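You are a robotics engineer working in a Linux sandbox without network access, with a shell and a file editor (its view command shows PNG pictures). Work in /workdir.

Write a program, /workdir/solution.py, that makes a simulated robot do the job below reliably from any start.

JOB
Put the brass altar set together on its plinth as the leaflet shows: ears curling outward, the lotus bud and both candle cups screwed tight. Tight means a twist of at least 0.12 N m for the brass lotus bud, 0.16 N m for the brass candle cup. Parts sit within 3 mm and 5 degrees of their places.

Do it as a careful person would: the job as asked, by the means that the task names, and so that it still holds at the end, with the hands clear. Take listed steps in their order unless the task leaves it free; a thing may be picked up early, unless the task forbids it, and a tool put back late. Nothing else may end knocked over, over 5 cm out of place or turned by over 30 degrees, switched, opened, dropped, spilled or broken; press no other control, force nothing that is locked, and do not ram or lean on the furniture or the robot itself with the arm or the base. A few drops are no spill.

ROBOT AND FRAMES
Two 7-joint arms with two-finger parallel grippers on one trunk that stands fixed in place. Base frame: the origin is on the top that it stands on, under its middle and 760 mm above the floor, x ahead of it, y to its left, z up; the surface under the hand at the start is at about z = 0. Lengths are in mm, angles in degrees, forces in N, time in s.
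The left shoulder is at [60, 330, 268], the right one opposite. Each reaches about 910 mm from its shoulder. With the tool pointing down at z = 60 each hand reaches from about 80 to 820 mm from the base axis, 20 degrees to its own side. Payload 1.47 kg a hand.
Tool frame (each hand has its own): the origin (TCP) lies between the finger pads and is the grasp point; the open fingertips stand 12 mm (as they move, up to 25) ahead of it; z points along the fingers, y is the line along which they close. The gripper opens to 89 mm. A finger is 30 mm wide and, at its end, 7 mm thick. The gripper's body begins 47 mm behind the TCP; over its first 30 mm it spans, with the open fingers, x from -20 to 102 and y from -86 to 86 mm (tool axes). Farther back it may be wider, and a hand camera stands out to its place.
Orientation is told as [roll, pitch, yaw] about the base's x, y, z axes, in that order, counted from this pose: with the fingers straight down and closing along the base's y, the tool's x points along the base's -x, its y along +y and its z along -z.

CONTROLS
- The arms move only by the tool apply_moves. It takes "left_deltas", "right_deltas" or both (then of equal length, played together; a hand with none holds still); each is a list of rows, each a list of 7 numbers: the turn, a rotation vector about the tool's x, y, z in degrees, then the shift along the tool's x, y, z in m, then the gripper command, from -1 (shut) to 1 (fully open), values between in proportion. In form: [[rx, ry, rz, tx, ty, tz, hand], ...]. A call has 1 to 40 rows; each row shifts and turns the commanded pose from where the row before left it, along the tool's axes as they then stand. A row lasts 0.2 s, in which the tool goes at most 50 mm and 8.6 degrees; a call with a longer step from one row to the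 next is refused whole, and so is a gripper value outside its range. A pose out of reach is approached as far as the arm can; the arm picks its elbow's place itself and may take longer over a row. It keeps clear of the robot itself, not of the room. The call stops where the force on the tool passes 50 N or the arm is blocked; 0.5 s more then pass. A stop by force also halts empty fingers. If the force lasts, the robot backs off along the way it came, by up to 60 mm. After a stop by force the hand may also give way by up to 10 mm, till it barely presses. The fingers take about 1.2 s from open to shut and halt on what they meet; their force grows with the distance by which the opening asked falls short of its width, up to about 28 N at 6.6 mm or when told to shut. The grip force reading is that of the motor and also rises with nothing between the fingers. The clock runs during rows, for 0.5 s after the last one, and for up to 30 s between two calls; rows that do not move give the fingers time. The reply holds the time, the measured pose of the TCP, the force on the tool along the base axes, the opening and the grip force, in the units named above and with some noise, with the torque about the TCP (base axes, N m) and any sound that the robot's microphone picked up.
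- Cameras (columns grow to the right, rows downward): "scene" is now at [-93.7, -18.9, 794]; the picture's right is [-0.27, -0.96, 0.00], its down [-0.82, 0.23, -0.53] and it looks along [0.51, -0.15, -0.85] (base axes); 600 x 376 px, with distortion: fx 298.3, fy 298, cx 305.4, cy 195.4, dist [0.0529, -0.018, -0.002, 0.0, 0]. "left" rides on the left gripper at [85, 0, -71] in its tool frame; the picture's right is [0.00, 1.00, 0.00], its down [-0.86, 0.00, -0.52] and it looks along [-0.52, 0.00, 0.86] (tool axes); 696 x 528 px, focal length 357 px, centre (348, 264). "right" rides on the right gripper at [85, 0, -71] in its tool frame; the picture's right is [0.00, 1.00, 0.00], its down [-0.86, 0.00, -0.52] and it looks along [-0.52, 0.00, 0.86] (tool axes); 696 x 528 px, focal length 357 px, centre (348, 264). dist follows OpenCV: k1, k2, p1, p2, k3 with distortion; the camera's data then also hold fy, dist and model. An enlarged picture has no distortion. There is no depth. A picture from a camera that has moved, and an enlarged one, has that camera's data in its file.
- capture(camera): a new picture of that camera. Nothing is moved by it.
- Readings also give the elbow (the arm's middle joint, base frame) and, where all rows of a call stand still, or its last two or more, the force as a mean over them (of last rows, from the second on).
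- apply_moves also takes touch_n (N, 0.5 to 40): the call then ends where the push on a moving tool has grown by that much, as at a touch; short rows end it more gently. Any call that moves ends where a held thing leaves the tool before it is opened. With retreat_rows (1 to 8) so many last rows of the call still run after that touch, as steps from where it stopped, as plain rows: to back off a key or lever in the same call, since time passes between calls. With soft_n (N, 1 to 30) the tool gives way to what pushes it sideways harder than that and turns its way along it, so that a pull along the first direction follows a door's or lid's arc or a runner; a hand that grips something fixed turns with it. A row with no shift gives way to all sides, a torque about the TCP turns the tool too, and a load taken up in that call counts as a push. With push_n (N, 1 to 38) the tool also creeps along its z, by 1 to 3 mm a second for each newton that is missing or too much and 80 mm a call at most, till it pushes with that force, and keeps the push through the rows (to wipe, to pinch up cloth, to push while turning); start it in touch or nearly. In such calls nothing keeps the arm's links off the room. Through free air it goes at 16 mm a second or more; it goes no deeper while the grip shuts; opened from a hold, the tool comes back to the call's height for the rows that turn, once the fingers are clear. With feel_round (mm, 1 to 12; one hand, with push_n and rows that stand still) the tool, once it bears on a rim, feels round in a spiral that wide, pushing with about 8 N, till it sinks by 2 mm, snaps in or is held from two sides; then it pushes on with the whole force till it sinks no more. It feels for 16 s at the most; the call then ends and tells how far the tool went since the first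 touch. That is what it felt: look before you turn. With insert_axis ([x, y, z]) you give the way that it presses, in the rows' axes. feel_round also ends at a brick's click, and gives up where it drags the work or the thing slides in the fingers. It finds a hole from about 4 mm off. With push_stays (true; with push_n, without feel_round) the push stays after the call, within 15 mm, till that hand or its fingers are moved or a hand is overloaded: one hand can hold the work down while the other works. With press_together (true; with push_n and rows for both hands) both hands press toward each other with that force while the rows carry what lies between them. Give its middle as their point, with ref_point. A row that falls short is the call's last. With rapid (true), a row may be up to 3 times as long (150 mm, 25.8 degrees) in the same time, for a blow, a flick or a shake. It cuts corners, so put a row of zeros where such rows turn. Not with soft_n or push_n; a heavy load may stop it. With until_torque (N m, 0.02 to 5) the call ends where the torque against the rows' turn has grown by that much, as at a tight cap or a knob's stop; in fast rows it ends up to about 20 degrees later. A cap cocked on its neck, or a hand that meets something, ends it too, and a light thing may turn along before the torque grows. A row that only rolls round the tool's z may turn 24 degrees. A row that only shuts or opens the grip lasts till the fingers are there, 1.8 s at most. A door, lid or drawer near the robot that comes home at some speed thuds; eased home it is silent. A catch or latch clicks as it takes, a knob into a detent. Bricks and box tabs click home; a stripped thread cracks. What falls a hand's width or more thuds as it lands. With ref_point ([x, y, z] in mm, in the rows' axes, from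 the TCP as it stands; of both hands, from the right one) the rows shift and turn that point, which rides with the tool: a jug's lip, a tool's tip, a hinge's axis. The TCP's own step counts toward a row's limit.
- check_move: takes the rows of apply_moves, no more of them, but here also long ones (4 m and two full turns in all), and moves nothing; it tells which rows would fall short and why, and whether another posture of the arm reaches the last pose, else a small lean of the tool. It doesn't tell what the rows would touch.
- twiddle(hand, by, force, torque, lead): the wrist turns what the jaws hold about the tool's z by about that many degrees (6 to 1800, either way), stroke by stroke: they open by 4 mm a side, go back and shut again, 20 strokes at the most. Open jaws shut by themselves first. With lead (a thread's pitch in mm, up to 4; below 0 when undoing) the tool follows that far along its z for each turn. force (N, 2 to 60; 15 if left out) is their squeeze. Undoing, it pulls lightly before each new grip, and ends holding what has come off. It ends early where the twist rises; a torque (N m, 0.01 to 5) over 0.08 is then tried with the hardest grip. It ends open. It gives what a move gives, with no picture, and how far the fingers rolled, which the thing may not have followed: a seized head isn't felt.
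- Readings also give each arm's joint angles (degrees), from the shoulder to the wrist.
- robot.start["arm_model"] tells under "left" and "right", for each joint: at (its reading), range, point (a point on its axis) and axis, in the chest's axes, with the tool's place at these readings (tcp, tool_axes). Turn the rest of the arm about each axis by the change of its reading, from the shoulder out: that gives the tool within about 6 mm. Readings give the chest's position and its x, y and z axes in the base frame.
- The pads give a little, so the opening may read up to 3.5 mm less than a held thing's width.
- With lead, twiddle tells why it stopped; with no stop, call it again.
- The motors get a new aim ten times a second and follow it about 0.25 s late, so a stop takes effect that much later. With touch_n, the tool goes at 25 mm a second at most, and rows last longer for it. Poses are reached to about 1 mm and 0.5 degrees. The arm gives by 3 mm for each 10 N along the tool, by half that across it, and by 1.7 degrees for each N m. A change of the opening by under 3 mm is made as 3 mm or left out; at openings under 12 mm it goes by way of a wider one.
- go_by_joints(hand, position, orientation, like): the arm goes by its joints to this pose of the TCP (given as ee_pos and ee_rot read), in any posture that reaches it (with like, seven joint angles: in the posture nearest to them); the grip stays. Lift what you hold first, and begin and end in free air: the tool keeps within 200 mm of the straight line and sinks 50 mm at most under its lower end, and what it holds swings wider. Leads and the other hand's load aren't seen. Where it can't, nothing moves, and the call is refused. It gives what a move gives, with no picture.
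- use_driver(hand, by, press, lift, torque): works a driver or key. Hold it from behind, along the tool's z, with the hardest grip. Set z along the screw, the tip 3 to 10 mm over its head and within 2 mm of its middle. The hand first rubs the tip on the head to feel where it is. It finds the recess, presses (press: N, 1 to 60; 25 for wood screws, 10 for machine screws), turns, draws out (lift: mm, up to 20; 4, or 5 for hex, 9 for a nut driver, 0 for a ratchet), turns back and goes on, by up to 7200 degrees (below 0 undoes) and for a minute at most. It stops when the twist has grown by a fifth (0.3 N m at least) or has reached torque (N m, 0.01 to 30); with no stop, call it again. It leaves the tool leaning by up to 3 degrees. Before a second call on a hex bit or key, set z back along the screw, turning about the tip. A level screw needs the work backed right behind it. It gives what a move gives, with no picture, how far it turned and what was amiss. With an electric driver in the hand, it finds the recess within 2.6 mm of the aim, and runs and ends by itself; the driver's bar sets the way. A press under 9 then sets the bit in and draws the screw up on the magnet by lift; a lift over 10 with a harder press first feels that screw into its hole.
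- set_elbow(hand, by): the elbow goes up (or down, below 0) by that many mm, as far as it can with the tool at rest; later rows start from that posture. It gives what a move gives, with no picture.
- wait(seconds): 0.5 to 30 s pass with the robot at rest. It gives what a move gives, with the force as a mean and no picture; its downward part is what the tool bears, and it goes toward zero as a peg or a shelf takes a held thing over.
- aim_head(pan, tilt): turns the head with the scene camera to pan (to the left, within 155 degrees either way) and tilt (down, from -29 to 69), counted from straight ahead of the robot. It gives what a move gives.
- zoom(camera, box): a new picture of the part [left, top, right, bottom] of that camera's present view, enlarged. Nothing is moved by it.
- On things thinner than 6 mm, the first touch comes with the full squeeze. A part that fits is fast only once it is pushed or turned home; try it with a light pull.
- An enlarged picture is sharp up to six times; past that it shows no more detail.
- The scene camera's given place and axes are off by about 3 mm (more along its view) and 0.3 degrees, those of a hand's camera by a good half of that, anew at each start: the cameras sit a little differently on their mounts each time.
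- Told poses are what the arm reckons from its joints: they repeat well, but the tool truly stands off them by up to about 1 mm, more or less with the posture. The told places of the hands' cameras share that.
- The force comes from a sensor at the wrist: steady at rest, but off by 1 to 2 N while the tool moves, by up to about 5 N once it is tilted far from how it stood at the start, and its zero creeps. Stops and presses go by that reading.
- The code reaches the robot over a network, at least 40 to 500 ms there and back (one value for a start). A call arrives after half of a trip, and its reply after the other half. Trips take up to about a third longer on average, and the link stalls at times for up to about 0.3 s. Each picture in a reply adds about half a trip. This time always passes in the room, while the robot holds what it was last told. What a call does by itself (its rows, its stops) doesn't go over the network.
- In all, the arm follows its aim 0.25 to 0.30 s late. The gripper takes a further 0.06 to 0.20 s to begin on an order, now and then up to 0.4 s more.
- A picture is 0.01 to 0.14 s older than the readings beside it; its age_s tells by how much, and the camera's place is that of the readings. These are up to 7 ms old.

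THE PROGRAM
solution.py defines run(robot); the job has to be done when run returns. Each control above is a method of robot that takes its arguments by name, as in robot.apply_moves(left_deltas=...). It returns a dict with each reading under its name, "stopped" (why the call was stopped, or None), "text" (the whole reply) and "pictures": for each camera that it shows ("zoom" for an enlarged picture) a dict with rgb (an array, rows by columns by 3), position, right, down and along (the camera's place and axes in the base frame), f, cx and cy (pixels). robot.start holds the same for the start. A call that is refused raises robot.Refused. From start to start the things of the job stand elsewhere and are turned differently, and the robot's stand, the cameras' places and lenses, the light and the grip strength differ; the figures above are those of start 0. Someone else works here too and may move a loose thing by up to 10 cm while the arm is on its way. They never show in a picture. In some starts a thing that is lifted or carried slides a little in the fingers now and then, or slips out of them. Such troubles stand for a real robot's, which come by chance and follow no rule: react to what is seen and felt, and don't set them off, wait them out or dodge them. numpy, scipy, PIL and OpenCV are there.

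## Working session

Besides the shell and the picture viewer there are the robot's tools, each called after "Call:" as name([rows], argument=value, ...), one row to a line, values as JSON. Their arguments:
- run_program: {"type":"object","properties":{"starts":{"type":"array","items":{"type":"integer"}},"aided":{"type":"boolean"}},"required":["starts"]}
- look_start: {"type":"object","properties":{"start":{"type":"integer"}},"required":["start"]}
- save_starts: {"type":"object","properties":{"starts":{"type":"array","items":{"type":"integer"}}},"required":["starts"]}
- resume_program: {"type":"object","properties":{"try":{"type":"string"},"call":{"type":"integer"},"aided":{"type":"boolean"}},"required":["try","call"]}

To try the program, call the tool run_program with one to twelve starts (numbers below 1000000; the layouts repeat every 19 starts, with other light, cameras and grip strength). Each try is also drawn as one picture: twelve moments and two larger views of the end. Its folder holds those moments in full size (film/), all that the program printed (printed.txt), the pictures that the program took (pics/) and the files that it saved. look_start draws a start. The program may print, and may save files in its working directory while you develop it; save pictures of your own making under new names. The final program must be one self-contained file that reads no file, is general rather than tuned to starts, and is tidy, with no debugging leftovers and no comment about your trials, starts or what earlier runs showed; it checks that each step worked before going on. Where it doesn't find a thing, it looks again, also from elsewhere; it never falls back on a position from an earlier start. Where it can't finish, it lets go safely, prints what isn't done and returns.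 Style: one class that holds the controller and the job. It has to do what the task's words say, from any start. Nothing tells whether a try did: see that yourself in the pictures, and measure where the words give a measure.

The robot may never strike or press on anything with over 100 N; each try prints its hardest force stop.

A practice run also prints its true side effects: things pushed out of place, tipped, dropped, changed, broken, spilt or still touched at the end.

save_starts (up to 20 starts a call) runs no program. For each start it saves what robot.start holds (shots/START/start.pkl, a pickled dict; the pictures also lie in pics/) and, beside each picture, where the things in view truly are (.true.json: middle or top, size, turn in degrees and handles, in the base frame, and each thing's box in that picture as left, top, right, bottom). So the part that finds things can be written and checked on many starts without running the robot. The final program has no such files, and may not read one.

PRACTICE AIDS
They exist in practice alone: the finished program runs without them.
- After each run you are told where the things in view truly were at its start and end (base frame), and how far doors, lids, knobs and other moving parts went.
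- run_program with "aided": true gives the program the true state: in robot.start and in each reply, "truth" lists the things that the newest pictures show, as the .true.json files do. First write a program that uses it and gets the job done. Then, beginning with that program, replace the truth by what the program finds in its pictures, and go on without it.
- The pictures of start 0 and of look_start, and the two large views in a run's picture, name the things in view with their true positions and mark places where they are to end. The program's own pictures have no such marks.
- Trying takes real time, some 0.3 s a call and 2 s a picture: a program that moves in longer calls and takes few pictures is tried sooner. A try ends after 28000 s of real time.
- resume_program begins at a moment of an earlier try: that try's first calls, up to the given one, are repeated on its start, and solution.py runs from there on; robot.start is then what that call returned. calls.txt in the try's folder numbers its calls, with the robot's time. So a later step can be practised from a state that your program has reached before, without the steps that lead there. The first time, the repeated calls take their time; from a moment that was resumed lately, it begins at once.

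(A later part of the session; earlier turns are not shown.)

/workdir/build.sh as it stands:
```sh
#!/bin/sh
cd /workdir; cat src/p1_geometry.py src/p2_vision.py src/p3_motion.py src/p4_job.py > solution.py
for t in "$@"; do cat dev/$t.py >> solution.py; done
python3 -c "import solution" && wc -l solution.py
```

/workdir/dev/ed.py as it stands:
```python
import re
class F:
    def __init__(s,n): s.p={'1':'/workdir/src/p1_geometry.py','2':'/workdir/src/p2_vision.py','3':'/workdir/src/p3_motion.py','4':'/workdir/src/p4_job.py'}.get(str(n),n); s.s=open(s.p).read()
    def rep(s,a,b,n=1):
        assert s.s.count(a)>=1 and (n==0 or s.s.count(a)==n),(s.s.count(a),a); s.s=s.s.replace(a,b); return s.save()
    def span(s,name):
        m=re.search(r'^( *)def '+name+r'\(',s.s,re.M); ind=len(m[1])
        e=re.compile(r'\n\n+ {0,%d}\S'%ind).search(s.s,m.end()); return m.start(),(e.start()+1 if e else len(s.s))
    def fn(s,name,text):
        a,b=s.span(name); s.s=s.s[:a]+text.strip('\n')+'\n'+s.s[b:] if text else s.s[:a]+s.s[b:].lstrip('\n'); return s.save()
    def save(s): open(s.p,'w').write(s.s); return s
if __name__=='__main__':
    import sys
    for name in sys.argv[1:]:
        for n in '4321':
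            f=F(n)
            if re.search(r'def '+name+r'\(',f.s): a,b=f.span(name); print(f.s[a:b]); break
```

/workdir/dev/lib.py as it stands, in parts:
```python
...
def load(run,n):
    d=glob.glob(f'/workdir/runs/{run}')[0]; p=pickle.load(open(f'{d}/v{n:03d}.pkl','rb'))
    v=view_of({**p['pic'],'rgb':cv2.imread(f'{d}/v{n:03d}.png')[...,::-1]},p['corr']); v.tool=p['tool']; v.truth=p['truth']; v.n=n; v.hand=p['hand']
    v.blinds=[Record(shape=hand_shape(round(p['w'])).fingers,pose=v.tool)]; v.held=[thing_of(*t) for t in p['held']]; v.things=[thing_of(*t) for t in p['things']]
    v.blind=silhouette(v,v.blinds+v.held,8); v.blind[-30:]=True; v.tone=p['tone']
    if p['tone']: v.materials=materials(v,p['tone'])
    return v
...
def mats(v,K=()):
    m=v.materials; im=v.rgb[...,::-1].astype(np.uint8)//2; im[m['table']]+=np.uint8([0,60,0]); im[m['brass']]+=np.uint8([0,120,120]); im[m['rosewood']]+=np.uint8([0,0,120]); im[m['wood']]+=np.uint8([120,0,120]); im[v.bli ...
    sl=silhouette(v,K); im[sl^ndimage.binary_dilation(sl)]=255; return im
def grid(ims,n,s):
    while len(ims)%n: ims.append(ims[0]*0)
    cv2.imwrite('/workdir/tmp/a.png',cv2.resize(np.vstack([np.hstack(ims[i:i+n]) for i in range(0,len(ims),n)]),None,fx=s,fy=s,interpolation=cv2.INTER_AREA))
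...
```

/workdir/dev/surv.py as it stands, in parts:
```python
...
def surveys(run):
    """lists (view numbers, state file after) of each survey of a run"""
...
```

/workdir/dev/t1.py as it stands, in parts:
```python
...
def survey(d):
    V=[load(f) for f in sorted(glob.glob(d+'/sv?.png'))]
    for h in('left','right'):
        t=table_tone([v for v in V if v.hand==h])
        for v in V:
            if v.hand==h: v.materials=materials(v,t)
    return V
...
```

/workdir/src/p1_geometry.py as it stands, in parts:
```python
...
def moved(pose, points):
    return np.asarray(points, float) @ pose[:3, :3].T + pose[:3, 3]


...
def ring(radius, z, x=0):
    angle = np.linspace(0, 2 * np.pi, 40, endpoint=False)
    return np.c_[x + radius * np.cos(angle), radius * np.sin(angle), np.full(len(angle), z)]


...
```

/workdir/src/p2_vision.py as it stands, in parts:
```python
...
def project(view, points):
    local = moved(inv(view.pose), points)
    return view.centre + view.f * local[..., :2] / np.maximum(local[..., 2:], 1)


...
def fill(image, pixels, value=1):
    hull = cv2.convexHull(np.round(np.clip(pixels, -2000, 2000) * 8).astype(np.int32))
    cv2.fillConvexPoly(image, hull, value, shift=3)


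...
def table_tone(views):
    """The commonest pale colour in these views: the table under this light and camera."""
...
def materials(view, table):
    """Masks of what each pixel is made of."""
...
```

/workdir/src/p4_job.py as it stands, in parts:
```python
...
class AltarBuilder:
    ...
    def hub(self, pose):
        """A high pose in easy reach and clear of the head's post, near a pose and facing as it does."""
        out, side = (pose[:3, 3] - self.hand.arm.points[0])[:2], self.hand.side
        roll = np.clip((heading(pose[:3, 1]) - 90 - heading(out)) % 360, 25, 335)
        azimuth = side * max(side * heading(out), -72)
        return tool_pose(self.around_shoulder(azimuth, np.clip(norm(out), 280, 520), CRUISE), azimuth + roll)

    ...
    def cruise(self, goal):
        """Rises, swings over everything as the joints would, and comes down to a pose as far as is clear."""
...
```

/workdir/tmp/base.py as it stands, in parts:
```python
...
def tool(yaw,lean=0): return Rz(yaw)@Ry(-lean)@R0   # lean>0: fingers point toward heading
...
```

```bash
cd /workdir && cp solution.py tmp/solution_057.py && sed -n '678,690p;714,734p;756,776p' runs/057_start174/calls.txt | awk '{d=$2-p; p=$2; printf "%s:%.1f%s ", $1, d, ($4=="apply_moves"?"":"("substr($4,1,1)")")} END{print ""}'; ./build.sh tail; python3 dev/ed.py detect; python3 dev/ed.py materials; python3 dev/ed.py support; python3 dev/ed.py identify; python3 dev/ed.py look_alikes
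```

```text
678:1417.8 679:1.5 680:2.4 681:1.8(g) 682:3.3 683:0.2(z) 684:4.8 685:0.2(c) 686:1.8 687:1.1 688:1.9 689:2.8(g) 690:6.2 714:39.6(c) 715:9.8 716:3.0(g) 717:3.4 718:2.1 719:1.3 720:1.3 721:2.7 722:3.2 723:2.1 724:1.7 725:1.7 726:3.3 727:0.2(z) 728:4.2 729:0.2(c) 730:1.8 731:1.1 732:1.4 733:3.0(g) 734:6.4 756:37.3(c) 757:10.1 758:1.7(g) 759:3.4 760:2.1 761:1.3 762:1.3 763:2.7 764:3.1 765:2.0 766:1.7 767:1.6 768:2.1 769:0.2(z) 770:4.8 771:0.2(c) 772:1.7 773:1.2 774:1.3 775:2.9(g) 776:6.3 
1927 solution.py
def detect(views, known, wanted, least=0.55, ground=lambda at: 0, rests=RESTS.get):
    """Finds the wanted things, all of one material, where the known ones explain nothing.

    least is the mean evidence that a silhouette must cover; ground gives the height on which a thing
    would rest at a place, or None where none is sought; rests gives the turns to try for a kind.
    """
    groups, found, tried = [look_alikes(kind) for kind in wanted], [], set()
    pixels = [level_pixels(view, 0) for view in views]
    levels = [[level_pixels(view, z, 2) for view in views] for z in (8, 38)]
    while groups:
        pictures = [evidence_for(view, SHAPES[wanted[0]].material, known + found) for view in views]
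        maps = [sample(picture, at) for picture, at in zip(pictures, pixels)]
        spots = False
        for level in levels:
            votes = np.array([sample(picture, at) for picture, at in zip(pictures, level)])
            ayes = (votes > 0.5).sum(0)
            spots = spots | (ayes >= min(2, len(views))) & (ayes > 0.45 * (votes != 0).sum(0)) & (votes.min(0) > -0.95)
        kinds, guesses = sorted(set(sum(groups, ()))), []
        for rows, columns in ndimage.find_objects(ndimage.label(spots)[0]):
            ends = (columns.start, rows.start), (columns.stop, rows.stop)
            low, high = (np.array(ends) - 0.5) * 2 * CELL + CORNER
            at, size = (low + high) / 2, (high - low).max()
            if ends in tried or ground(at) is None or size < 0.4 * min(SHAPES[kind].radius for kind in kinds):
                continue
            window = cell_of(low).round() - 8, (high - low) / CELL + 16
            shares = [np.mean(cut(evidence, *window) != 0) for evidence in maps]
            use = [i for i in np.argsort(shares)[::-1][:5] if shares[i] > 0.5 * max(shares)]
            guess = best_guess([views[i] for i in use], [maps[i] for i in use], kinds, (*at, ground(at)),
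                               size / 2 + 12, rests, least)
            if guess.gain:
                guesses.append(guess)
            else:
                tried.add(ends)
        fresh = []
        for guess in sorted(guesses, key=lambda g: -g.gain):
            apart = all(norm(middle_of(guess.thing) - middle_of(other)) > other.shape.radius + 25 for other in fresh)
            if apart and look_alikes(guess.thing.kind) in groups:
                groups.remove(look_alikes(guess.thing.kind))
                fresh.append(guess.thing)
        if not fresh:
            break
        found += fresh
    return found

def materials(view, table):
    """Masks of what each pixel is made of."""
    red, yellow, bright = tones(view.rgb)
    red, yellow = red - table[0], yellow - table[1]
    bare = (abs(cv2.blur(yellow - red, (3, 3))) < 0.045) & (abs(yellow + red) < 0.25)
    bare &= bright > np.percentile(bright, 75) - 0.8
    brass = (yellow > 0.36) & (red > 0.26 * yellow) & (yellow - red > 0.17)
    brass |= ndimage.binary_dilation(brass, np.ones((3, 3))) & (yellow > 0.22) & (yellow - red > 0.1)
    wood = (red > 0.17) & (yellow > 0.17) & (abs(yellow - red) < 0.15)
    return {'table': ndimage.binary_opening(bare, np.ones((5, 5))),
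            'brass': ndimage.binary_fill_holes(brass) & ~ndimage.binary_opening(bare, np.ones((9, 9))),
            'wood': ndimage.binary_opening(wood, np.ones((3, 3))),
            'rosewood': (red - yellow > 0.14) & (red > 0.17) & (yellow < 0.2)}

def support(views, thing, others):
    """The share of a thing's visible silhouette that has its colour; None where little is visible."""
    agree = visible = whole = 0
    for view in views:
        mask = silhouette(view, [thing])
        whole = max(whole, shadow(view, thing.kind, thing.pose)[0].sum() * (CELL * view.f / view.pose[2, 3]) ** 2 / 2)
        if mask.any():
            mask &= ~view.blind & ~silhouette(view, [other for other in others if other.shape.material == 'brass'], 2)
            own = view.materials[thing.shape.material]
            bare = view.materials['table'] | view.materials['rosewood'] | view.materials['wood']
            agree += (mask & own).sum()
            visible += (mask & (own | bare)).sum()
    return agree / visible if visible > 0.3 * whole else None

def identify(views, guess, others, level, wanted):
    """Tells which of the wanted kinds a thing is and finds how it rests, from close views."""
    results = []
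    at = (*middle_of(guess)[:2], level)
    for kind in (kind for kind in look_alikes(guess.kind) if kind in wanted):
        for rest in RESTS[kind]:
            if len(look_alikes(kind)) == 1:
                poses = [guess.pose] * (rest == RESTS[kind][0])
            else:
                poses = [resting(kind, rest, yaw, at) for yaw in yaws_of(kind, rest)[::2]]
            for pose in poses:
                trial = thing_of(kind, pose)
                result = fit(trial, views, others, resting_spread(trial), reaches=(9, 7, 5, 3, 2, 1, 1))
                odds = -0.12 * (rest[0] == 180) + (kind == 'pan') * (0.4 if pierced(views[0], result.pose) else -0.2)
                results.append(Record(kind=kind, odds=odds, **vars(result)))
    return max(results, key=lambda result: result.match + result.odds)

def look_alikes(kind):
    """The kinds that only a close look tells from this one."""
    return next((group for group in (('lid', 'pan'), ('bud', 'cup')) if kind in group), (kind,))
```

Call:
run_program(starts=[174], aided=true)

```text
start 174: the program ran to its end; ended at 1400 s after 664 calls; force stops 0; side effects: none; picture: runs/058_start174/film.png
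truly, at the start (base frame, mm): rosewood plinth middle [305.0, -165.0, 16.0], turned -48.0 degrees; brass censer middle [193.0, -211.0, 47.0], turned -50.0 degrees; brass ear middle [117.0, 48.0, 44.0], turned -61.0 degrees; brass ear middle [149.0, -9.0, 44.0], turned -61.0 degrees; censer lid middle [88.0, -95.0, 23.0], turned 115.0 degrees; brass candlestick middle [200.0, -371.0, 62.0], turned 158.0 degrees; brass drip pan middle [430.0, -385.0, 8.0], turned -53.0 degrees; brass drip pan middle [469.0, -486.0, 8.0], turned 31.0 degrees; brass lotus bud middle [253.0, -431.0, 13.0], turned 36.0 degrees; brass candle cup middle [317.0, -318.0, 13.0], turned -154.0 degrees; brass candle cup middle [417.0, -566.0, 13.0], turned -55.0 degrees; altar set leaflet middle [439.0, -15.0, 133.0], turned -43.0 degrees; blue plug middle [491.0, -589.0, 7.0], turned -48.0 degrees; yellow plug middle [518.0, -618.0, 7.0], turned -48.0 degrees; green plug middle [544.0, -648.0, 7.0], turned -48.0 degrees; slotted block middle [131.0, 23.0, 11.0], turned -61.0 degrees
truly, at the end (base frame, mm): rosewood plinth middle [307.0, -164.0, 16.0], turned -48.0 degrees; brass censer middle [307.0, -164.0, 72.0], turned -49.0 degrees; brass ear middle [263.0, -113.0, 113.0], turned 132.0 degrees; brass ear middle [352.0, -215.0, 113.0], turned -49.0 degrees; censer lid middle [307.0, -164.0, 134.0], turned 61.0 degrees; brass candlestick middle [387.0, -253.0, 87.0], turned -157.0 degrees; brass drip pan middle [226.0, -75.0, 137.0], turned -72.0 degrees; brass candlestick middle [226.0, -75.0, 87.0], turned -7.0 degrees; brass drip pan middle [387.0, -253.0, 137.0], turned 77.0 degrees; brass lotus bud middle [307.0, -164.0, 165.0], turned 176.0 degrees; brass candle cup middle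 [226.0, -75.0, 155.0], turned -150.0 degrees; brass candle cup middle [387.0, -253.0, 155.0], turned -36.0 degrees
The altar set is put together.
real 1632 sim 1400.1 looks 95
```

```bash
cd /workdir && sed -n 70,110p dev/tail.py | cut -c1-260; ls dev; ls runs/058_start174/*.pkl | grep -v "/v" | xargs -n1 basename | tr '\n' ' '; grep -n -A14 "<survey\|things" runs/058_start174/log.txt | head -5 | cut -c1-200; sed -n '/>survey/,/>mount/p' runs/058_start174/log.txt | grep -v "^   #\|look " | cut -c1-200 | head -30; python3 dev/ed.py best_guess; python3 dev/ed.py evidence_for; sed -n 370,378p src/p4_job.py; sed -n 117,132p src/p4_job.py
cat > solution.py <<'EOF'
def run(robot):
    s = robot.start
    print(s['right_ee_pos'], s['right_ee_rot'], s['right_opening'], s['right_wrist_force'], s['stopped'])
    r = robot.capture(camera='right')
    for t in r.get('truth', []):
        if 'plug' in t['name'] or 'cup' in t['name']: print(t['name'], t['centre'], t['yaw'], t['tilt'])
EOF
```

```text
            pickle.dump({k: v for k, v in vars(self).items() if k not in ('robot', 'state', 'survey', 'troubles')}, open(f'{name}_{self.calls}.pkl', 'wb'))
        try: r = base(self, *a, **k)
        except RuntimeError as e: LOG('   !!', name, e); raise
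        except (ValueError, cv2.error) as e: LOG('   !!', name, traceback.format_exc()); raise
        if name == 'plan': LOG('      plan', r and (round(r.cost, 1), r.hand.name, 'lean', round(180 - tilt_of(a[0].pose @ r.grip)), round(180 - tilt_of(r.goal @ r.grip)), 'goal', r.goal[:3, 3], solve(r.hand.arm, [a[0].pose @ r.grip, r.goal @ r.grip])[0].round
        if name == 'calibrate': LOG('      correction', six(self.hand.correction))
        if name == 'survey': LOG('      things', [(t.kind, middle_of(t).round().tolist(), round(tilt_of(t.pose))) for t in self.things], list(self.built))
        if name == 'stroke': LOG('      twist', r)
        return r
    setattr(Dev, name, f)
for _n in 'survey calibrate mount examine search plan pick hover insert set_down screw stroke drag make_room look_at_seat return_to let_go inspect'.split():
    if hasattr(AltarBuilder, _n): _wrap(_n)
class Spy:
    def __init__(s, r): s.r = r; s.start = r.start; s.Refused = r.Refused
    def __getattr__(s, n):
        def f(**a): s.last = getattr(s.r, n)(**a); return s.last
        return f
def run(robot):
    global _log
    _log = open('log.txt', 'w')
    if robot.start['t'] > 0:
        d = Dev.__new__(Dev); vars(d).update(pickle.load(open(RESUME, 'rb'))); d.robot = Spy(robot); d.state = dict(robot.start); d.trying = None; d.troubles = RuntimeError, robot.Refused
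        s0 = pickle.load(open('/workdir/shots/0/start.pkl', 'rb'))
        for h in d.hands:
            if not hasattr(h, 'lens'): h.lens = view_of(s0['pictures'][h.name], np.eye(4))
        for h in d.hands: h.arm.roll_sign = np.sign(h.arm.axes[6] @ h.arm.home[:3, 2])
        for t in d.things: t.shifted = t.askew = False
        d.fallen = set(FALLEN)
        for hand, other in zip(d.hands, d.hands[::-1]): hand.posts = [(other.arm.points[0, :2], 112, 150, 700), (other.arm.points[0, :2], 60, 0, 150),(hand.arm.points[0, :2], 60, 0, 330), ((0, 0), 42, 0, 95), ((0, 0), 16, 0, 900)]
        d.call('wait', seconds=0.5)
        d.survey = lambda attempt: attempt and Dev.survey(d, attempt)
        if 'survey' in RESUME: del d.survey
        if 'screw' in RESUME: d.open_to(39)
    else: d = Dev(Spy(robot))
    d.t0 = time.time()
    try: d.run()
    except SystemError: pass
    except Exception: LOG(traceback.format_exc()); print(traceback.format_exc()[-500:])
    print('real', round(time.time() - d.t0), 'sim', d.state['t'], 'looks', d.n)
at.sh
bias.py
bias2.py
borrow.py
brief.sh
col.py
col2.py
dim.pkl
drops.py
e.py
ed.py
elbow.py
exp.py
faults.py
fitdim.py
heldset.py
hm.py
key.sh
left.py
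lib.py
mc.py
perch.py
perchlog.py
plan1.py
press.py
prof.py
r2.py
r3.py
rect.py
resume.py
show.sh
st.sh
sum.py
surv.py
t.py
t1.py
t2.py
t3.py
t4.py
tail.py
vis0.py
inspect_650.pkl mount_126.pkl mount_170.pkl mount_197.pkl mount_224.pkl mount_248.pkl mount_386.pkl mount_408.pkl mount_41.pkl mount_434.pkl mount_530.pkl mount_83.pkl screw_292.pkl screw_478.pkl screw_591.pkl survey_0.pkl 45:      things [('plinth', [305.0, -165.0, 16.0], 0), ('block', [132.0, 24.0, 11.0], 0), ('ear', [118.0, 48.0, 45.0], 0), ('ear', [151.0, -8.0, 45.0], 0), ('censer', [192.0, -210.0, 46.0], 0), ('cand
46->mount first candlestick real=84
47->examine candlestick real=84
48-   #42 t=99.7 apply9 r p 305.9 -165.4 330.6 r 0.0 -0.1 104.2 F -0.2 0.2 0.2 Tz 0.0 w 88.8 g 0 q 13 -37 14 132 9 85 100
49-   #43 t=102.6 go_by0 r p 329.2 -407.8 329.8 r -0.1 0.0 165.1 F 0.1 0.1 0.3 Tz 0.0 w 88.8 g 0 q -16 -39 0 134 0 85 -1
>survey 0 real=0
>calibrate real=55
      correction [-1.08  1.26 -4.62  0.11 -0.    0.01]
      things [('plinth', [305.0, -165.0, 16.0], 0), ('block', [132.0, 24.0, 11.0], 0), ('ear', [118.0, 48.0, 45.0], 0), ('ear', [151.0, -8.0, 45.0], 0), ('censer', [192.0, -210.0, 46.0], 0), ('candles
>mount first candlestick real=84
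def best_guess(views, maps, kinds, at, reach, rests, least):
    """The kind and resting pose that explain the most of the evidence near a place."""
    options = []
    for kind, rest in ((kind, rest) for kind in kinds for rest in rests(kind)):
        shadows = [shadow(view, kind, resting(kind, rest, 0, at)) for view in views]
        margin = int((reach + SHAPES[kind].radius / 2) / CELL)
        there = sum((cut(evidence, corner - margin, np.array(patch.shape[::-1]) + 2 * margin) > 0).sum()
                    for evidence, (patch, corner) in zip(maps, shadows))
        area = sum(patch.sum() for patch, _ in shadows)
        if there > 0.35 * area:
            options.append((area, kind, rest))
    best = Record(gain=0)
    for area, kind, rest in sorted(options, reverse=True):
        if area < best.gain:
            break
        poses = (resting(kind, rest, yaw, at) for yaw in yaws_of(kind, rest))
        pose = max((slide(views[:3], maps[:3], kind, pose, reach) for pose in poses), key=lambda found: found[0])[1]
        pivot = shift(*moved(pose, SHAPES[kind].middle))
        poses = (pivot @ turn(0, 0, k * 150 / SHAPES[kind].radius) @ inv(pivot) @ pose for k in (0, -1, 1, -2, 2))
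        gain, pose = max((slide(views, maps, kind, pose, 10) for pose in poses), key=lambda found: found[0])
        shadows = [shadow(view, kind, pose) for view in views]
        seen = sum((patch * (cut(evidence, corner, patch.shape[::-1]) != 0)).sum()
                   for evidence, (patch, corner) in zip(maps, shadows))
        if gain > max(best.gain, least * seen) and seen > 0.45 * area:
            best = Record(gain=gain, thing=thing_of(kind, pose))
    return best

def evidence_for(view, material, known):
    """Per pixel: above 0 for unexplained material, below 0 for anything else, 0 where nothing is seen."""
    masks = view.materials
    own = masks[material]
    if material == 'rosewood':  # the parts hide much of the plinth
        own = own | masks['brass'] & (cv2.morphologyEx(np.uint8(own), cv2.MORPH_CLOSE, disc(45)) > 0)
    picture = np.select([own, masks['table'], masks['brass']], [1, -1, 0], -0.8)
    picture[view.blind | silhouette(view, [thing for thing in known if thing.shape.material == material], 3)] = 0
    return picture.astype(np.float32)

    def level_at(self, at):
        """The height of what a loose thing at a place rests on."""
        for thing in self.things:
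            if thing.shape.material != 'brass':
                x, y, z = thing.shape.points.max(0)
                if (abs(moved(inv(thing.pose), (*at[:2], 0))[:2]) < (x, y)).all():
                    return z
        return 0

    def __init__(self, robot):
        self.robot, self.state = robot, dict(robot.start)
        self.troubles = RuntimeError, robot.Refused, ValueError, cv2.error  # the last two come of useless pictures
        self.hands = [Record(name=name, arm=arm_of(robot.start['arm_model'][name], robot.start['chest position']),
                             lens=view_of(robot.start['pictures'][name], np.eye(4)), side=side, opening=88,
                             mounts=[], tone=None, correction=np.eye(4), calibrated=False)
                      for name, side in (('left', 1), ('right', -1))]
        self.hand = self.builder = self.hands[1]
        for hand, other in zip(self.hands, self.hands[::-1]):
            hand.posts = [(other.arm.points[0, :2], 112, 150, 700), (other.arm.points[0, :2], 60, 0, 150),
                          (hand.arm.points[0, :2], 60, 0, 330), ((0, 0), 42, 0, 95), ((0, 0), 16, 0, 900)]
        self.heights = np.zeros(CELLS, np.float32)
        self.things, self.built, self.begun, self.tight, self.fallen = [], {}, set(), set(), set()
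        self.held, self.trying, self.failures = None, None, []

    # ------------------------------------------------------------ moving
```

Call:
resume_program(try="057_start174", call=764, aided=true)

```text
start 174: the program ran to its end; ended at 1603 s after 1 calls; force stops 0; side effects: kk yellow lead b is still touched; picture: runs/059_start174/film.png
truly, at the start (base frame, mm): rosewood plinth middle [305.0, -165.0, 16.0], turned -48.0 degrees; brass censer middle [193.0, -211.0, 47.0], turned -50.0 degrees; brass ear middle [117.0, 48.0, 44.0], turned -61.0 degrees; brass ear middle [149.0, -9.0, 44.0], turned -61.0 degrees; censer lid middle [88.0, -95.0, 23.0], turned 115.0 degrees; brass candlestick middle [200.0, -371.0, 62.0], turned 158.0 degrees; brass drip pan middle [430.0, -385.0, 8.0], turned -53.0 degrees; brass drip pan middle [469.0, -486.0, 8.0], turned 31.0 degrees; brass lotus bud middle [253.0, -431.0, 13.0], turned 36.0 degrees; brass candle cup middle [317.0, -318.0, 13.0], turned -154.0 degrees; brass candle cup middle [417.0, -566.0, 13.0], turned -55.0 degrees; altar set leaflet middle [439.0, -15.0, 133.0], turned -43.0 degrees; blue plug middle [491.0, -589.0, 7.0], turned -48.0 degrees; yellow plug middle [518.0, -618.0, 7.0], turned -48.0 degrees; green plug middle [544.0, -648.0, 7.0], turned -48.0 degrees; slotted block middle [131.0, 23.0, 11.0], turned -61.0 degrees
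truly, at the end (base frame, mm): rosewood plinth middle [306.0, -165.0, 16.0], turned -48.0 degrees; brass censer middle [307.0, -165.0, 72.0], turned -48.0 degrees; brass ear middle [262.0, -115.0, 113.0], turned 133.0 degrees; brass ear middle [352.0, -215.0, 113.0], turned -50.0 degrees; censer lid middle [308.0, -164.0, 134.0], turned 80.0 degrees; brass candlestick middle [387.0, -253.0, 87.0], turned -153.0 degrees; brass drip pan middle [226.0, -74.0, 138.0], turned 110.0 degrees; brass candlestick middle [225.0, -75.0, 87.0], turned 180.0 degrees; brass drip pan middle [386.0, -252.0, 137.0], turned 80.0 degrees; brass lotus bud middle [308.0, -164.0, 165.0], turned 137.0 degrees; brass candle cup middle [387.0, -253.0, 155.0], turned 113.0 degrees; yellow plug middle [561.0, -617.0, 7.0], turned 134.0 degrees; green plug middle [545.0, -648.0, 7.0], turned -49.0 degrees; blue plug middle [491.0, -589.0, 7.0], turned -48.0 degrees; left party speaker middle [710.0, -507.0, 87.0], turned -48.0 degrees; microphone receiver middle [825.0, -619.0, 37.0], turned -48.0 degrees
[561.7, -635.5, 38.7] [0.2, 0.0, 180.0] 0.0 [-1.3, -1.7, 3.9] None
brass candle cup [387.0, -253.0, 155.0] 113.0 0
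yellow plug [561.0, -617.0, 7.0] 134.0 90
green plug [545.0, -648.0, 7.0] -49.0 90
blue plug [491.0, -589.0, 7.0] -48.0 90
```

```bash
cd /workdir && cp tmp/solution_057.py solution.py; cat dev/lib.py | cut -c1-220; cat dev/surv.py | cut -c1-220; cat dev/resume.py; grep "things \[" runs/058_start174/log.txt | cut -c1-900; ls runs/*/v001.pkl | wc -l; python3 dev/ed.py sweep;  python3 dev/ed.py tones
```

```text
import sys,glob,pickle,time
exec(''.join(open('/workdir/src/'+f).read() for f in ('p1_geometry.py','p2_vision.py','p3_motion.py','p4_job.py')))
np.set_printoptions(precision=2,suppress=True,linewidth=200)
six=lambda T: np.r_[T[:3,3],turn_of(T)]
def load(run,n):
    d=glob.glob(f'/workdir/runs/{run}')[0]; p=pickle.load(open(f'{d}/v{n:03d}.pkl','rb'))
    v=view_of({**p['pic'],'rgb':cv2.imread(f'{d}/v{n:03d}.png')[...,::-1]},p['corr']); v.tool=p['tool']; v.truth=p['truth']; v.n=n; v.hand=p['hand']
    v.blinds=[Record(shape=hand_shape(round(p['w'])).fingers,pose=v.tool)]; v.held=[thing_of(*t) for t in p['held']]; v.things=[thing_of(*t) for t in p['things']]
    v.blind=silhouette(v,v.blinds+v.held,8); v.blind[-30:]=True; v.tone=p['tone']
    if p['tone']: v.materials=materials(v,p['tone'])
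    return v
def draw(v,things,others=None,reach=1):
    im=np.clip(v.rgb[...,::-1]*1.4,0,255).astype(np.uint8).copy()
    for t in things:
        P,pl,g,f=edges(v,t,[o for o in (v.things+v.held if others is None else others) if o is not t]+v.blinds,reach)
        for q,a,b in zip(project(v,P),g,f): cv2.circle(im,tuple(np.round(q*16).astype(int)),28,(0,0,255) if not b else (0,255,0) if abs(a)<.3 else (255,255,0) if a<0 else (255,0,255),-1,cv2.LINE_AA,4)
    return im
def mats(v,K=()):
    m=v.materials; im=v.rgb[...,::-1].astype(np.uint8)//2; im[m['table']]+=np.uint8([0,60,0]); im[m['brass']]+=np.uint8([0,120,120]); im[m['rosewood']]+=np.uint8([0,0,120]); im[m['wood']]+=np.uint8([120,0,120]); im[v.bli
    sl=silhouette(v,K); im[sl^ndimage.binary_dilation(sl)]=255; return im
def grid(ims,n,s):
    while len(ims)%n: ims.append(ims[0]*0)
    cv2.imwrite('/workdir/tmp/a.png',cv2.resize(np.vstack([np.hstack(ims[i:i+n]) for i in range(0,len(ims),n)]),None,fx=s,fy=s,interpolation=cv2.INTER_AREA))
def world(d):
    n=int(d.split('start')[1])%19
    b=AltarBuilder(Record(start=pickle.load(open(f'/workdir/shots/{n}/start.pkl','rb')))); b.things,b.built,b.heights=pickle.load(open(d+'/world.pkl','rb')); return b
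def state(f):
    b=AltarBuilder.__new__(AltarBuilder); vars(b).update(pickle.load(open(glob.glob('/workdir/runs/'+f)[0],'rb')))
    b.fallen=set()
    for h in b.hands: h.arm.roll_sign=np.sign(h.arm.axes[6]@h.arm.home[:3,2])
    for t in b.things: t.shifted=t.askew=False
    for hand,other in zip(b.hands,b.hands[::-1]): hand.posts=[(other.arm.points[0, :2], 112, 150, 700), (other.arm.points[0, :2], 60, 0, 150),(hand.arm.points[0, :2], 60, 0, 330), ((0, 0), 42, 0, 95), ((0, 0), 16, 0, 900
    return b
def upto(b,last):
    for name,seat in SEATS.items():
        t=b.choose(seat.kind)
        if name==last: return t,seat
        t.pose=b.built[seat.host].pose@seat.pose; t.host=b.built[seat.host]; b.built[name]=t
def hmap(b):
    return cv2.applyColorMap(np.clip(relief(b.heights,b.things)[0]*1.2,0,255).astype(np.uint8),cv2.COLORMAP_TURBO)[150:800,150:650].transpose(1,0,2)[::-1,::-1].copy()
import re
def surveys(run):
    """lists (view numbers, state file after) of each survey of a run"""
    out=[];cur=None
    for l in open(f'/workdir/runs/{run}/log.txt'):
        if l.startswith('>survey'): cur=[]
        elif l.startswith('>') and cur is not None: out.append(cur); cur=None
        elif cur is not None and l.startswith('    look'): cur.append(int(l.split()[1]))
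    return out

FALLEN = ['ear', 'lid', 'pan']; ATTEMPTS = 4; STEPS = 1
_run = run
def run(robot):
    global RESUME
    import glob, re
    for f in glob.glob('/workdir/runs/02[4-9]*/survey_*.pkl') + glob.glob('/workdir/runs/0[3-9]*/[smi]*_*.pkl'):
        n = f.split('_')[-1][:-4]
        if f"#{n} t={robot.start['t']} " in open(f.rsplit('/', 1)[0] + '/log.txt').read(): RESUME = f
    print(RESUME)
    _run(robot)
_step = Dev.step
def step(self, name):
    _step(self, name); self.done = getattr(self, 'done', 0) + 1
    if self.done >= STEPS: self.cruise(self.hub(self.tool())); raise SystemError
Dev.step = step
      things [('plinth', [305.0, -165.0, 16.0], 0), ('block', [132.0, 24.0, 11.0], 0), ('ear', [118.0, 48.0, 45.0], 0), ('ear', [151.0, -8.0, 45.0], 0), ('censer', [192.0, -210.0, 46.0], 0), ('candlestick', [200.0, -370.0, 61.0], 0), ('candlestick', [114.0, -426.0, 61.0], 0), ('lid', [88.0, -94.0, 22.0], 0), ('pan', [470.0, -486.0, 8.0], 0), ('pan', [432.0, -384.0, 8.0], 0), ('cup', [418.0, -566.0, 13.0], 83), ('cup', [318.0, -318.0, 13.0], 83), ('bud', [254.0, -430.0, 12.0], 90)] ['plinth']
126
    def sweep(self, hand, stations):
        """Views from high poses round a hand's shoulder, each given by azimuth, radius and lean."""
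        self.hand, views = hand, []
        for azimuth, radius, lean in stations:
            azimuth *= hand.side
            with suppress(self.robot.Refused):
                self.jump(tool_pose(self.around_shoulder(azimuth, radius, 420), azimuth + 180, lean))
                views.append(self.look())
                views[-1].blind |= chain_mask(views[-1], [
                    arm_chain(other.arm, self.state[f'{other.name}_joint angles']) for other in self.hands])
        for view in views:
            view.tone = hand.tone = hand.tone or table_tone(views[:6])
            view.materials = materials(view, hand.tone)
        return views

def tones(rgb):
    """Redness, yellowness and brightness, as logarithms."""
    red, green, blue = np.moveaxis(np.log(rgb + 6), -1, 0)
    return red - green, green - blue, (red + green + blue) / 3
```

```bash
cd /workdir && cat > dev/r174.py <<'EOF'

FALLEN = ['cup']; RESUME = '/workdir/runs/058_start174/mount_530.pkl'
def _three(self):
    self.hand = self.builder; self.hand.opening = 38
    self.cruise(self.hub(self.tool()))
    for a in 0, 1, 2: Dev.survey(self, a)
Dev.run = _three
EOF
./build.sh tail r174
```

```text
1934 solution.py
```

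Call:
resume_program(try="057_start174", call=680, aided=true)

```text
start 174: the program ran to its end; ended at 1590 s after 90 calls; force stops 0; side effects: none; picture: runs/060_start174/film.png
truly, at the start (base frame, mm): rosewood plinth middle [305.0, -165.0, 16.0], turned -48.0 degrees; brass censer middle [193.0, -211.0, 47.0], turned -50.0 degrees; brass ear middle [117.0, 48.0, 44.0], turned -61.0 degrees; brass ear middle [149.0, -9.0, 44.0], turned -61.0 degrees; censer lid middle [88.0, -95.0, 23.0], turned 115.0 degrees; brass candlestick middle [200.0, -371.0, 62.0], turned 158.0 degrees; brass drip pan middle [430.0, -385.0, 8.0], turned -53.0 degrees; brass drip pan middle [469.0, -486.0, 8.0], turned 31.0 degrees; brass lotus bud middle [253.0, -431.0, 13.0], turned 36.0 degrees; brass candle cup middle [317.0, -318.0, 13.0], turned -154.0 degrees; brass candle cup middle [417.0, -566.0, 13.0], turned -55.0 degrees; altar set leaflet middle [439.0, -15.0, 133.0], turned -43.0 degrees; blue plug middle [491.0, -589.0, 7.0], turned -48.0 degrees; yellow plug middle [518.0, -618.0, 7.0], turned -48.0 degrees; green plug middle [544.0, -648.0, 7.0], turned -48.0 degrees; slotted block middle [131.0, 23.0, 11.0], turned -61.0 degrees
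truly, at the end (base frame, mm): rosewood plinth middle [306.0, -165.0, 16.0], turned -48.0 degrees; brass censer middle [307.0, -165.0, 72.0], turned -48.0 degrees; brass ear middle [262.0, -115.0, 113.0], turned 133.0 degrees; brass ear middle [352.0, -215.0, 113.0], turned -50.0 degrees; censer lid middle [308.0, -164.0, 134.0], turned 80.0 degrees; brass candlestick middle [387.0, -253.0, 87.0], turned -153.0 degrees; brass drip pan middle [226.0, -74.0, 138.0], turned 110.0 degrees; brass candlestick middle [225.0, -75.0, 87.0], turned 180.0 degrees; brass drip pan middle [386.0, -252.0, 137.0], turned 80.0 degrees; brass lotus bud middle [308.0, -164.0, 165.0], turned 137.0 degrees; brass candle cup middle [387.0, -253.0, 155.0], turned 113.0 degrees; brass candle cup middle [350.0, -465.0, 20.0], turned -66.0 degrees
real 143 sim 1589.6 looks 117
```

```bash
cd /workdir && cp tmp/solution_057.py solution.py; d=$(ls -d runs/060*); grep "things \[" $d/log.txt | sed "s/.*('block'/('block'/" | cut -c1-200; grep -o "\[cup [^]]*\] y[-0-9.]* t[0-9]*" $d/log.txt | sort | uniq -c
```

```text
('block', [132.0, 22.0, 11.0], 0), ('bud', [506.0, -626.0, 12.0], 90)] ['plinth', 'first candlestick', 'second candlestick', 'censer', 'first ear', 'second ear', 'lid', 'bud', 'first pan', 'second pan
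('block', [132.0, 22.0, 11.0], 0), ('bud', [506.0, -626.0, 12.0], 90)] ['plinth', 'first candlestick', 'second candlestick', 'censer', 'first ear', 'second ear', 'lid', 'bud', 'first pan', 'second pan
('block', [132.0, 22.0, 11.0], 0), ('bud', [506.0, -628.0, 12.0], 90)] ['plinth', 'first candlestick', 'second candlestick', 'censer', 'first ear', 'second ear', 'lid', 'bud', 'first pan', 'second pan
      1 [cup [387.0, -253.0, 155.0] y113.0 t0
```

```bash
cd /workdir && cat > tmp/t20.py <<'EOF'
exec(open('/workdir/dev/lib.py').read())
S=surveys('060_start174'); print(S)
ims=[]
for at in (350,-465,20),(506,-626,7):
  row=[]
  for n in S[0]+S[2][-7:]:
    v=load('060*',n); u=project(v,np.array([at]))[0]
    if 40<u[0]<656 and 40<u[1]<488:
        x,y=u.astype(int); a=v.rgb[y-40:y+40,x-40:x+40,::-1].astype(np.uint8); b=mats(v)[y-40:y+40,x-40:x+40]
        row.append(cv2.resize(np.vstack([a,b]),None,fx=2,fy=2,interpolation=cv2.INTER_NEAREST)); print(at,n)
  row=(row+[row[0]*0]*8)[:8]; ims+=row
grid(ims,8,1)
EOF
python3 tmp/t20.py | tr '\n' ' '
```

```text
Traceback (most recent call last):
  File "/workdir/tmp/t20.py", line 2, in <module>
    S=surveys('060_start174'); print(S)
      ^^^^^^^
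NameError: name 'surveys' is not defined
```

View /workdir/tmp/a.png

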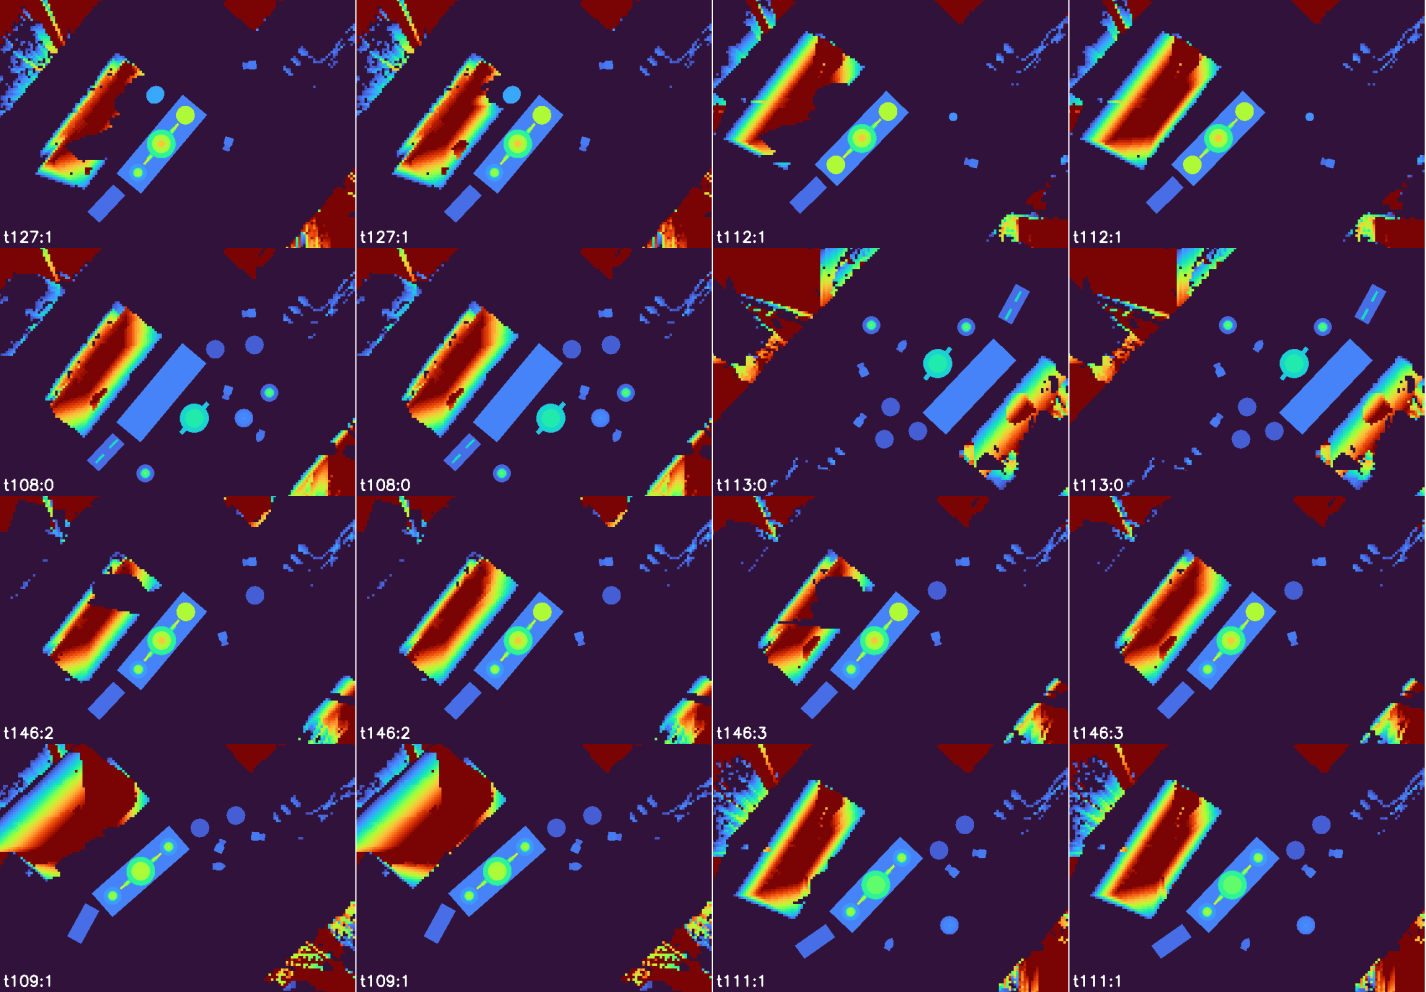

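```bash
cd /workdir && sed -i "1a exec(open('/workdir/dev/surv.py').read())" tmp/t20.py && python3 tmp/t20.py | tr '\n' ' '
```

```text
[] Traceback (most recent call last):
  File "/workdir/tmp/t20.py", line 7, in <module>
    for n in S[0]+S[2][-7:]:
             ~^^^
IndexError: list index out of range
```

View /workdir/tmp/a.png

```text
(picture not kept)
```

```bash
cd /workdir && cat > dev/surv.py <<'EOF'
def surveys(run):
    """lists the view numbers of each survey of a run"""
    out=[];cur=None
    for l in open(f'/workdir/runs/{run}/log.txt'):
        if l.startswith('>survey'): cur=[]
        elif l.startswith('      things [') and cur is not None: out.append(cur); cur=None
        elif cur is not None and l.startswith('    look'): cur.append(int(l.split()[1]))
    return out
EOF
python3 tmp/t20.py | tr '\n' ' '
```

```text
[[83, 84, 85, 86, 87, 88, 89, 90, 91, 92, 93], [94, 95, 96, 97, 98, 99, 100, 101, 102, 103], [104, 105, 106, 107, 108, 109, 110, 111, 112, 113, 114, 115, 116, 117]] (350, -465, 20) 85 (350, -465, 20) 86 (350, -465, 20) 87 (350, -465, 20) 88 (350, -465, 20) 89 (350, -465, 20) 91 (350, -465, 20) 92 (350, -465, 20) 93 (350, -465, 20) 111 (350, -465, 20) 112 (350, -465, 20) 113 (350, -465, 20) 115 (350, -465, 20) 116 (350, -465, 20) 117 (506, -626, 7) 85 (506, -626, 7) 86 (506, -626, 7) 87 (506, -626, 7) 88 (506, -626, 7) 91 (506, -626, 7) 92 (506, -626, 7) 111 (506, -626, 7) 112 (506, -626, 7) 115 (506, -626, 7) 116 (506, -626, 7) 117 
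```

View /workdir/tmp/a.png

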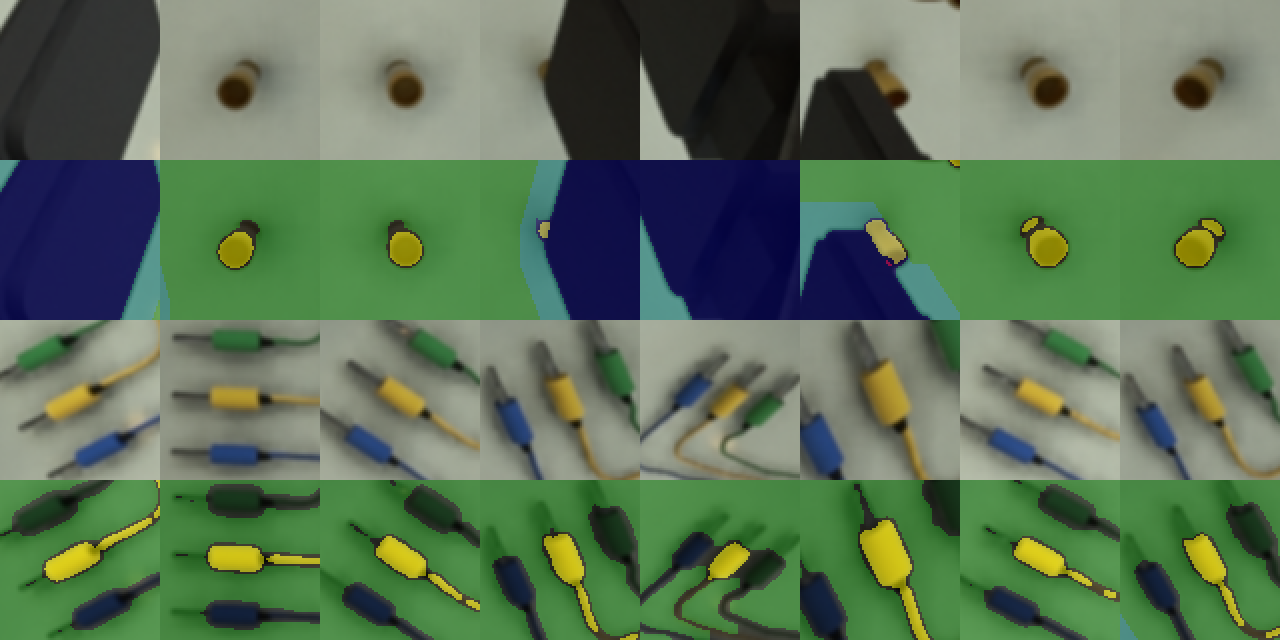

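```bash
cd /workdir && cat > tmp/t21.py <<'EOF'
exec(open('/workdir/dev/lib.py').read()); exec(open('/workdir/dev/surv.py').read())
import json,os,re
plugs={}
for f in glob.glob('/workdir/shots/*/pics/*.true.json'):
    n=int(f.split('/')[3])%19; d=json.load(open(f)); d=d if isinstance(d,list) else list(d.values())[0] if 'things' not in d else d['things']
    for t in d:
        if 'plug' in t['name'] and ('yellow' in t['name'] or 'orange' in t['name']): plugs.setdefault(n,{})[tuple(np.round(np.array(t['centre'])/10))]=t
print({k:len(v) for k,v in plugs.items()})
def ratio(v,mask):
    own=mask&v.materials['brass']&~v.blind
    if own.sum()<40: return None
    ring_=(cv2.dilate(np.uint8(own),np.ones((31,31)))>0)&v.materials['table']&~v.blind
    if ring_.sum()<50: return None
    return np.median(v.rgb[own][:,0])/np.median(v.rgb[ring_][:,0]), np.median(v.rgb[own][:,0])/np.median(v.rgb[v.materials['table']][:,0])
res={}
for d in sorted(glob.glob('/workdir/runs/0[3-5]*/v001.pkl')):
    run=d.split('/')[3]; S=surveys(run)
    if not S or not os.path.exists(d[:-3]+'png'): continue
    line=next(l for l in open(f'/workdir/runs/{run}/log.txt') if l.startswith('      things ['))
    things=eval(line[13:line.rindex('] [')+1]); n=int(run.split('start')[1])%19
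    spots=[(k,np.array(m),14) for k,m,_ in things if k not in('plinth','block')]
    for t in plugs.get(n,{}).values(): spots.append((t['name'],np.array(t['centre']),25))
    for i in S[0]:
        v=load(run,i)
        if not v.tone: 
            vs=[load(run,j) for j in S[0]]; v.tone=table_tone([x for x in vs if x.hand==v.hand][:6]) if (run,v.hand) not in res else res[run,v.hand]; res[run,v.hand]=v.tone
            v.materials=materials(v,v.tone)
        for k,m,r in spots:
            if moved(inv(v.pose),m)[2]<100: continue
            mask=np.zeros(v.blind.shape,np.uint8); fill(mask,project(v,m+ring(r,0)))
            x=ratio(v,mask>0)
            if x: res.setdefault(k,[]).append((*x,run,i))
for k,x in res.items():
    if isinstance(k,str):
        a=np.array([y[:2] for y in x]); print(k,len(x),np.percentile(a[:,0],[0,1,10,50,90,99,100]),np.percentile(a[:,1],[0,1,10,50,90,99,100]))
EOF
sed -i 's/vs=\[load(run,j) for j in S\[0\]\]; v.tone=table_tone(\[x for x in vs if x.hand==v.hand\]\[:6\])/v.tone=table_tone([x for x in [load(run,j) for j in S[0]] if x.hand==v.hand][:6])/' tmp/t21.py; time python3 tmp/t21.py
```

```text
{3: 1, 8: 1, 17: 1, 13: 1, 6: 1, 14: 1, 0: 1, 10: 1, 15: 1, 12: 1, 16: 1, 4: 1}
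ear 752 [0.6  0.61 0.66 0.83 1.11 1.35 1.45] [0.53 0.56 0.59 0.66 0.75 0.8  0.84]
candlestick 1035 [0.51 0.56 0.6  0.65 0.75 0.87 0.95] [0.53 0.55 0.58 0.64 0.73 0.84 0.99]
pan 1423 [0.45 0.5  0.56 0.68 0.82 1.09 1.21] [0.4  0.47 0.53 0.59 0.67 0.83 0.94]
cup 1139 [0.45 0.5  0.57 0.66 0.75 0.84 1.03] [0.37 0.46 0.54 0.62 0.71 0.84 0.94]
bud 645 [0.31 0.59 0.63 0.69 0.79 1.34 1.41] [0.39 0.56 0.61 0.65 0.72 0.83 0.87]
yellow plug 304 [0.69 0.73 0.94 1.14 1.32 1.38 1.44] [0.62 0.68 0.82 0.97 1.08 1.12 1.14]
lid 436 [0.55 0.57 0.63 0.7  0.84 1.04 1.21] [0.51 0.53 0.57 0.63 0.7  0.78 0.87]
censer 1 [0.75 0.75 0.75 0.75 0.75 0.75 0.75] [0.62 0.62 0.62 0.62 0.62 0.62 0.62]
real	3m19.636s
user	3m9.809s
sys	0m7.062s
```

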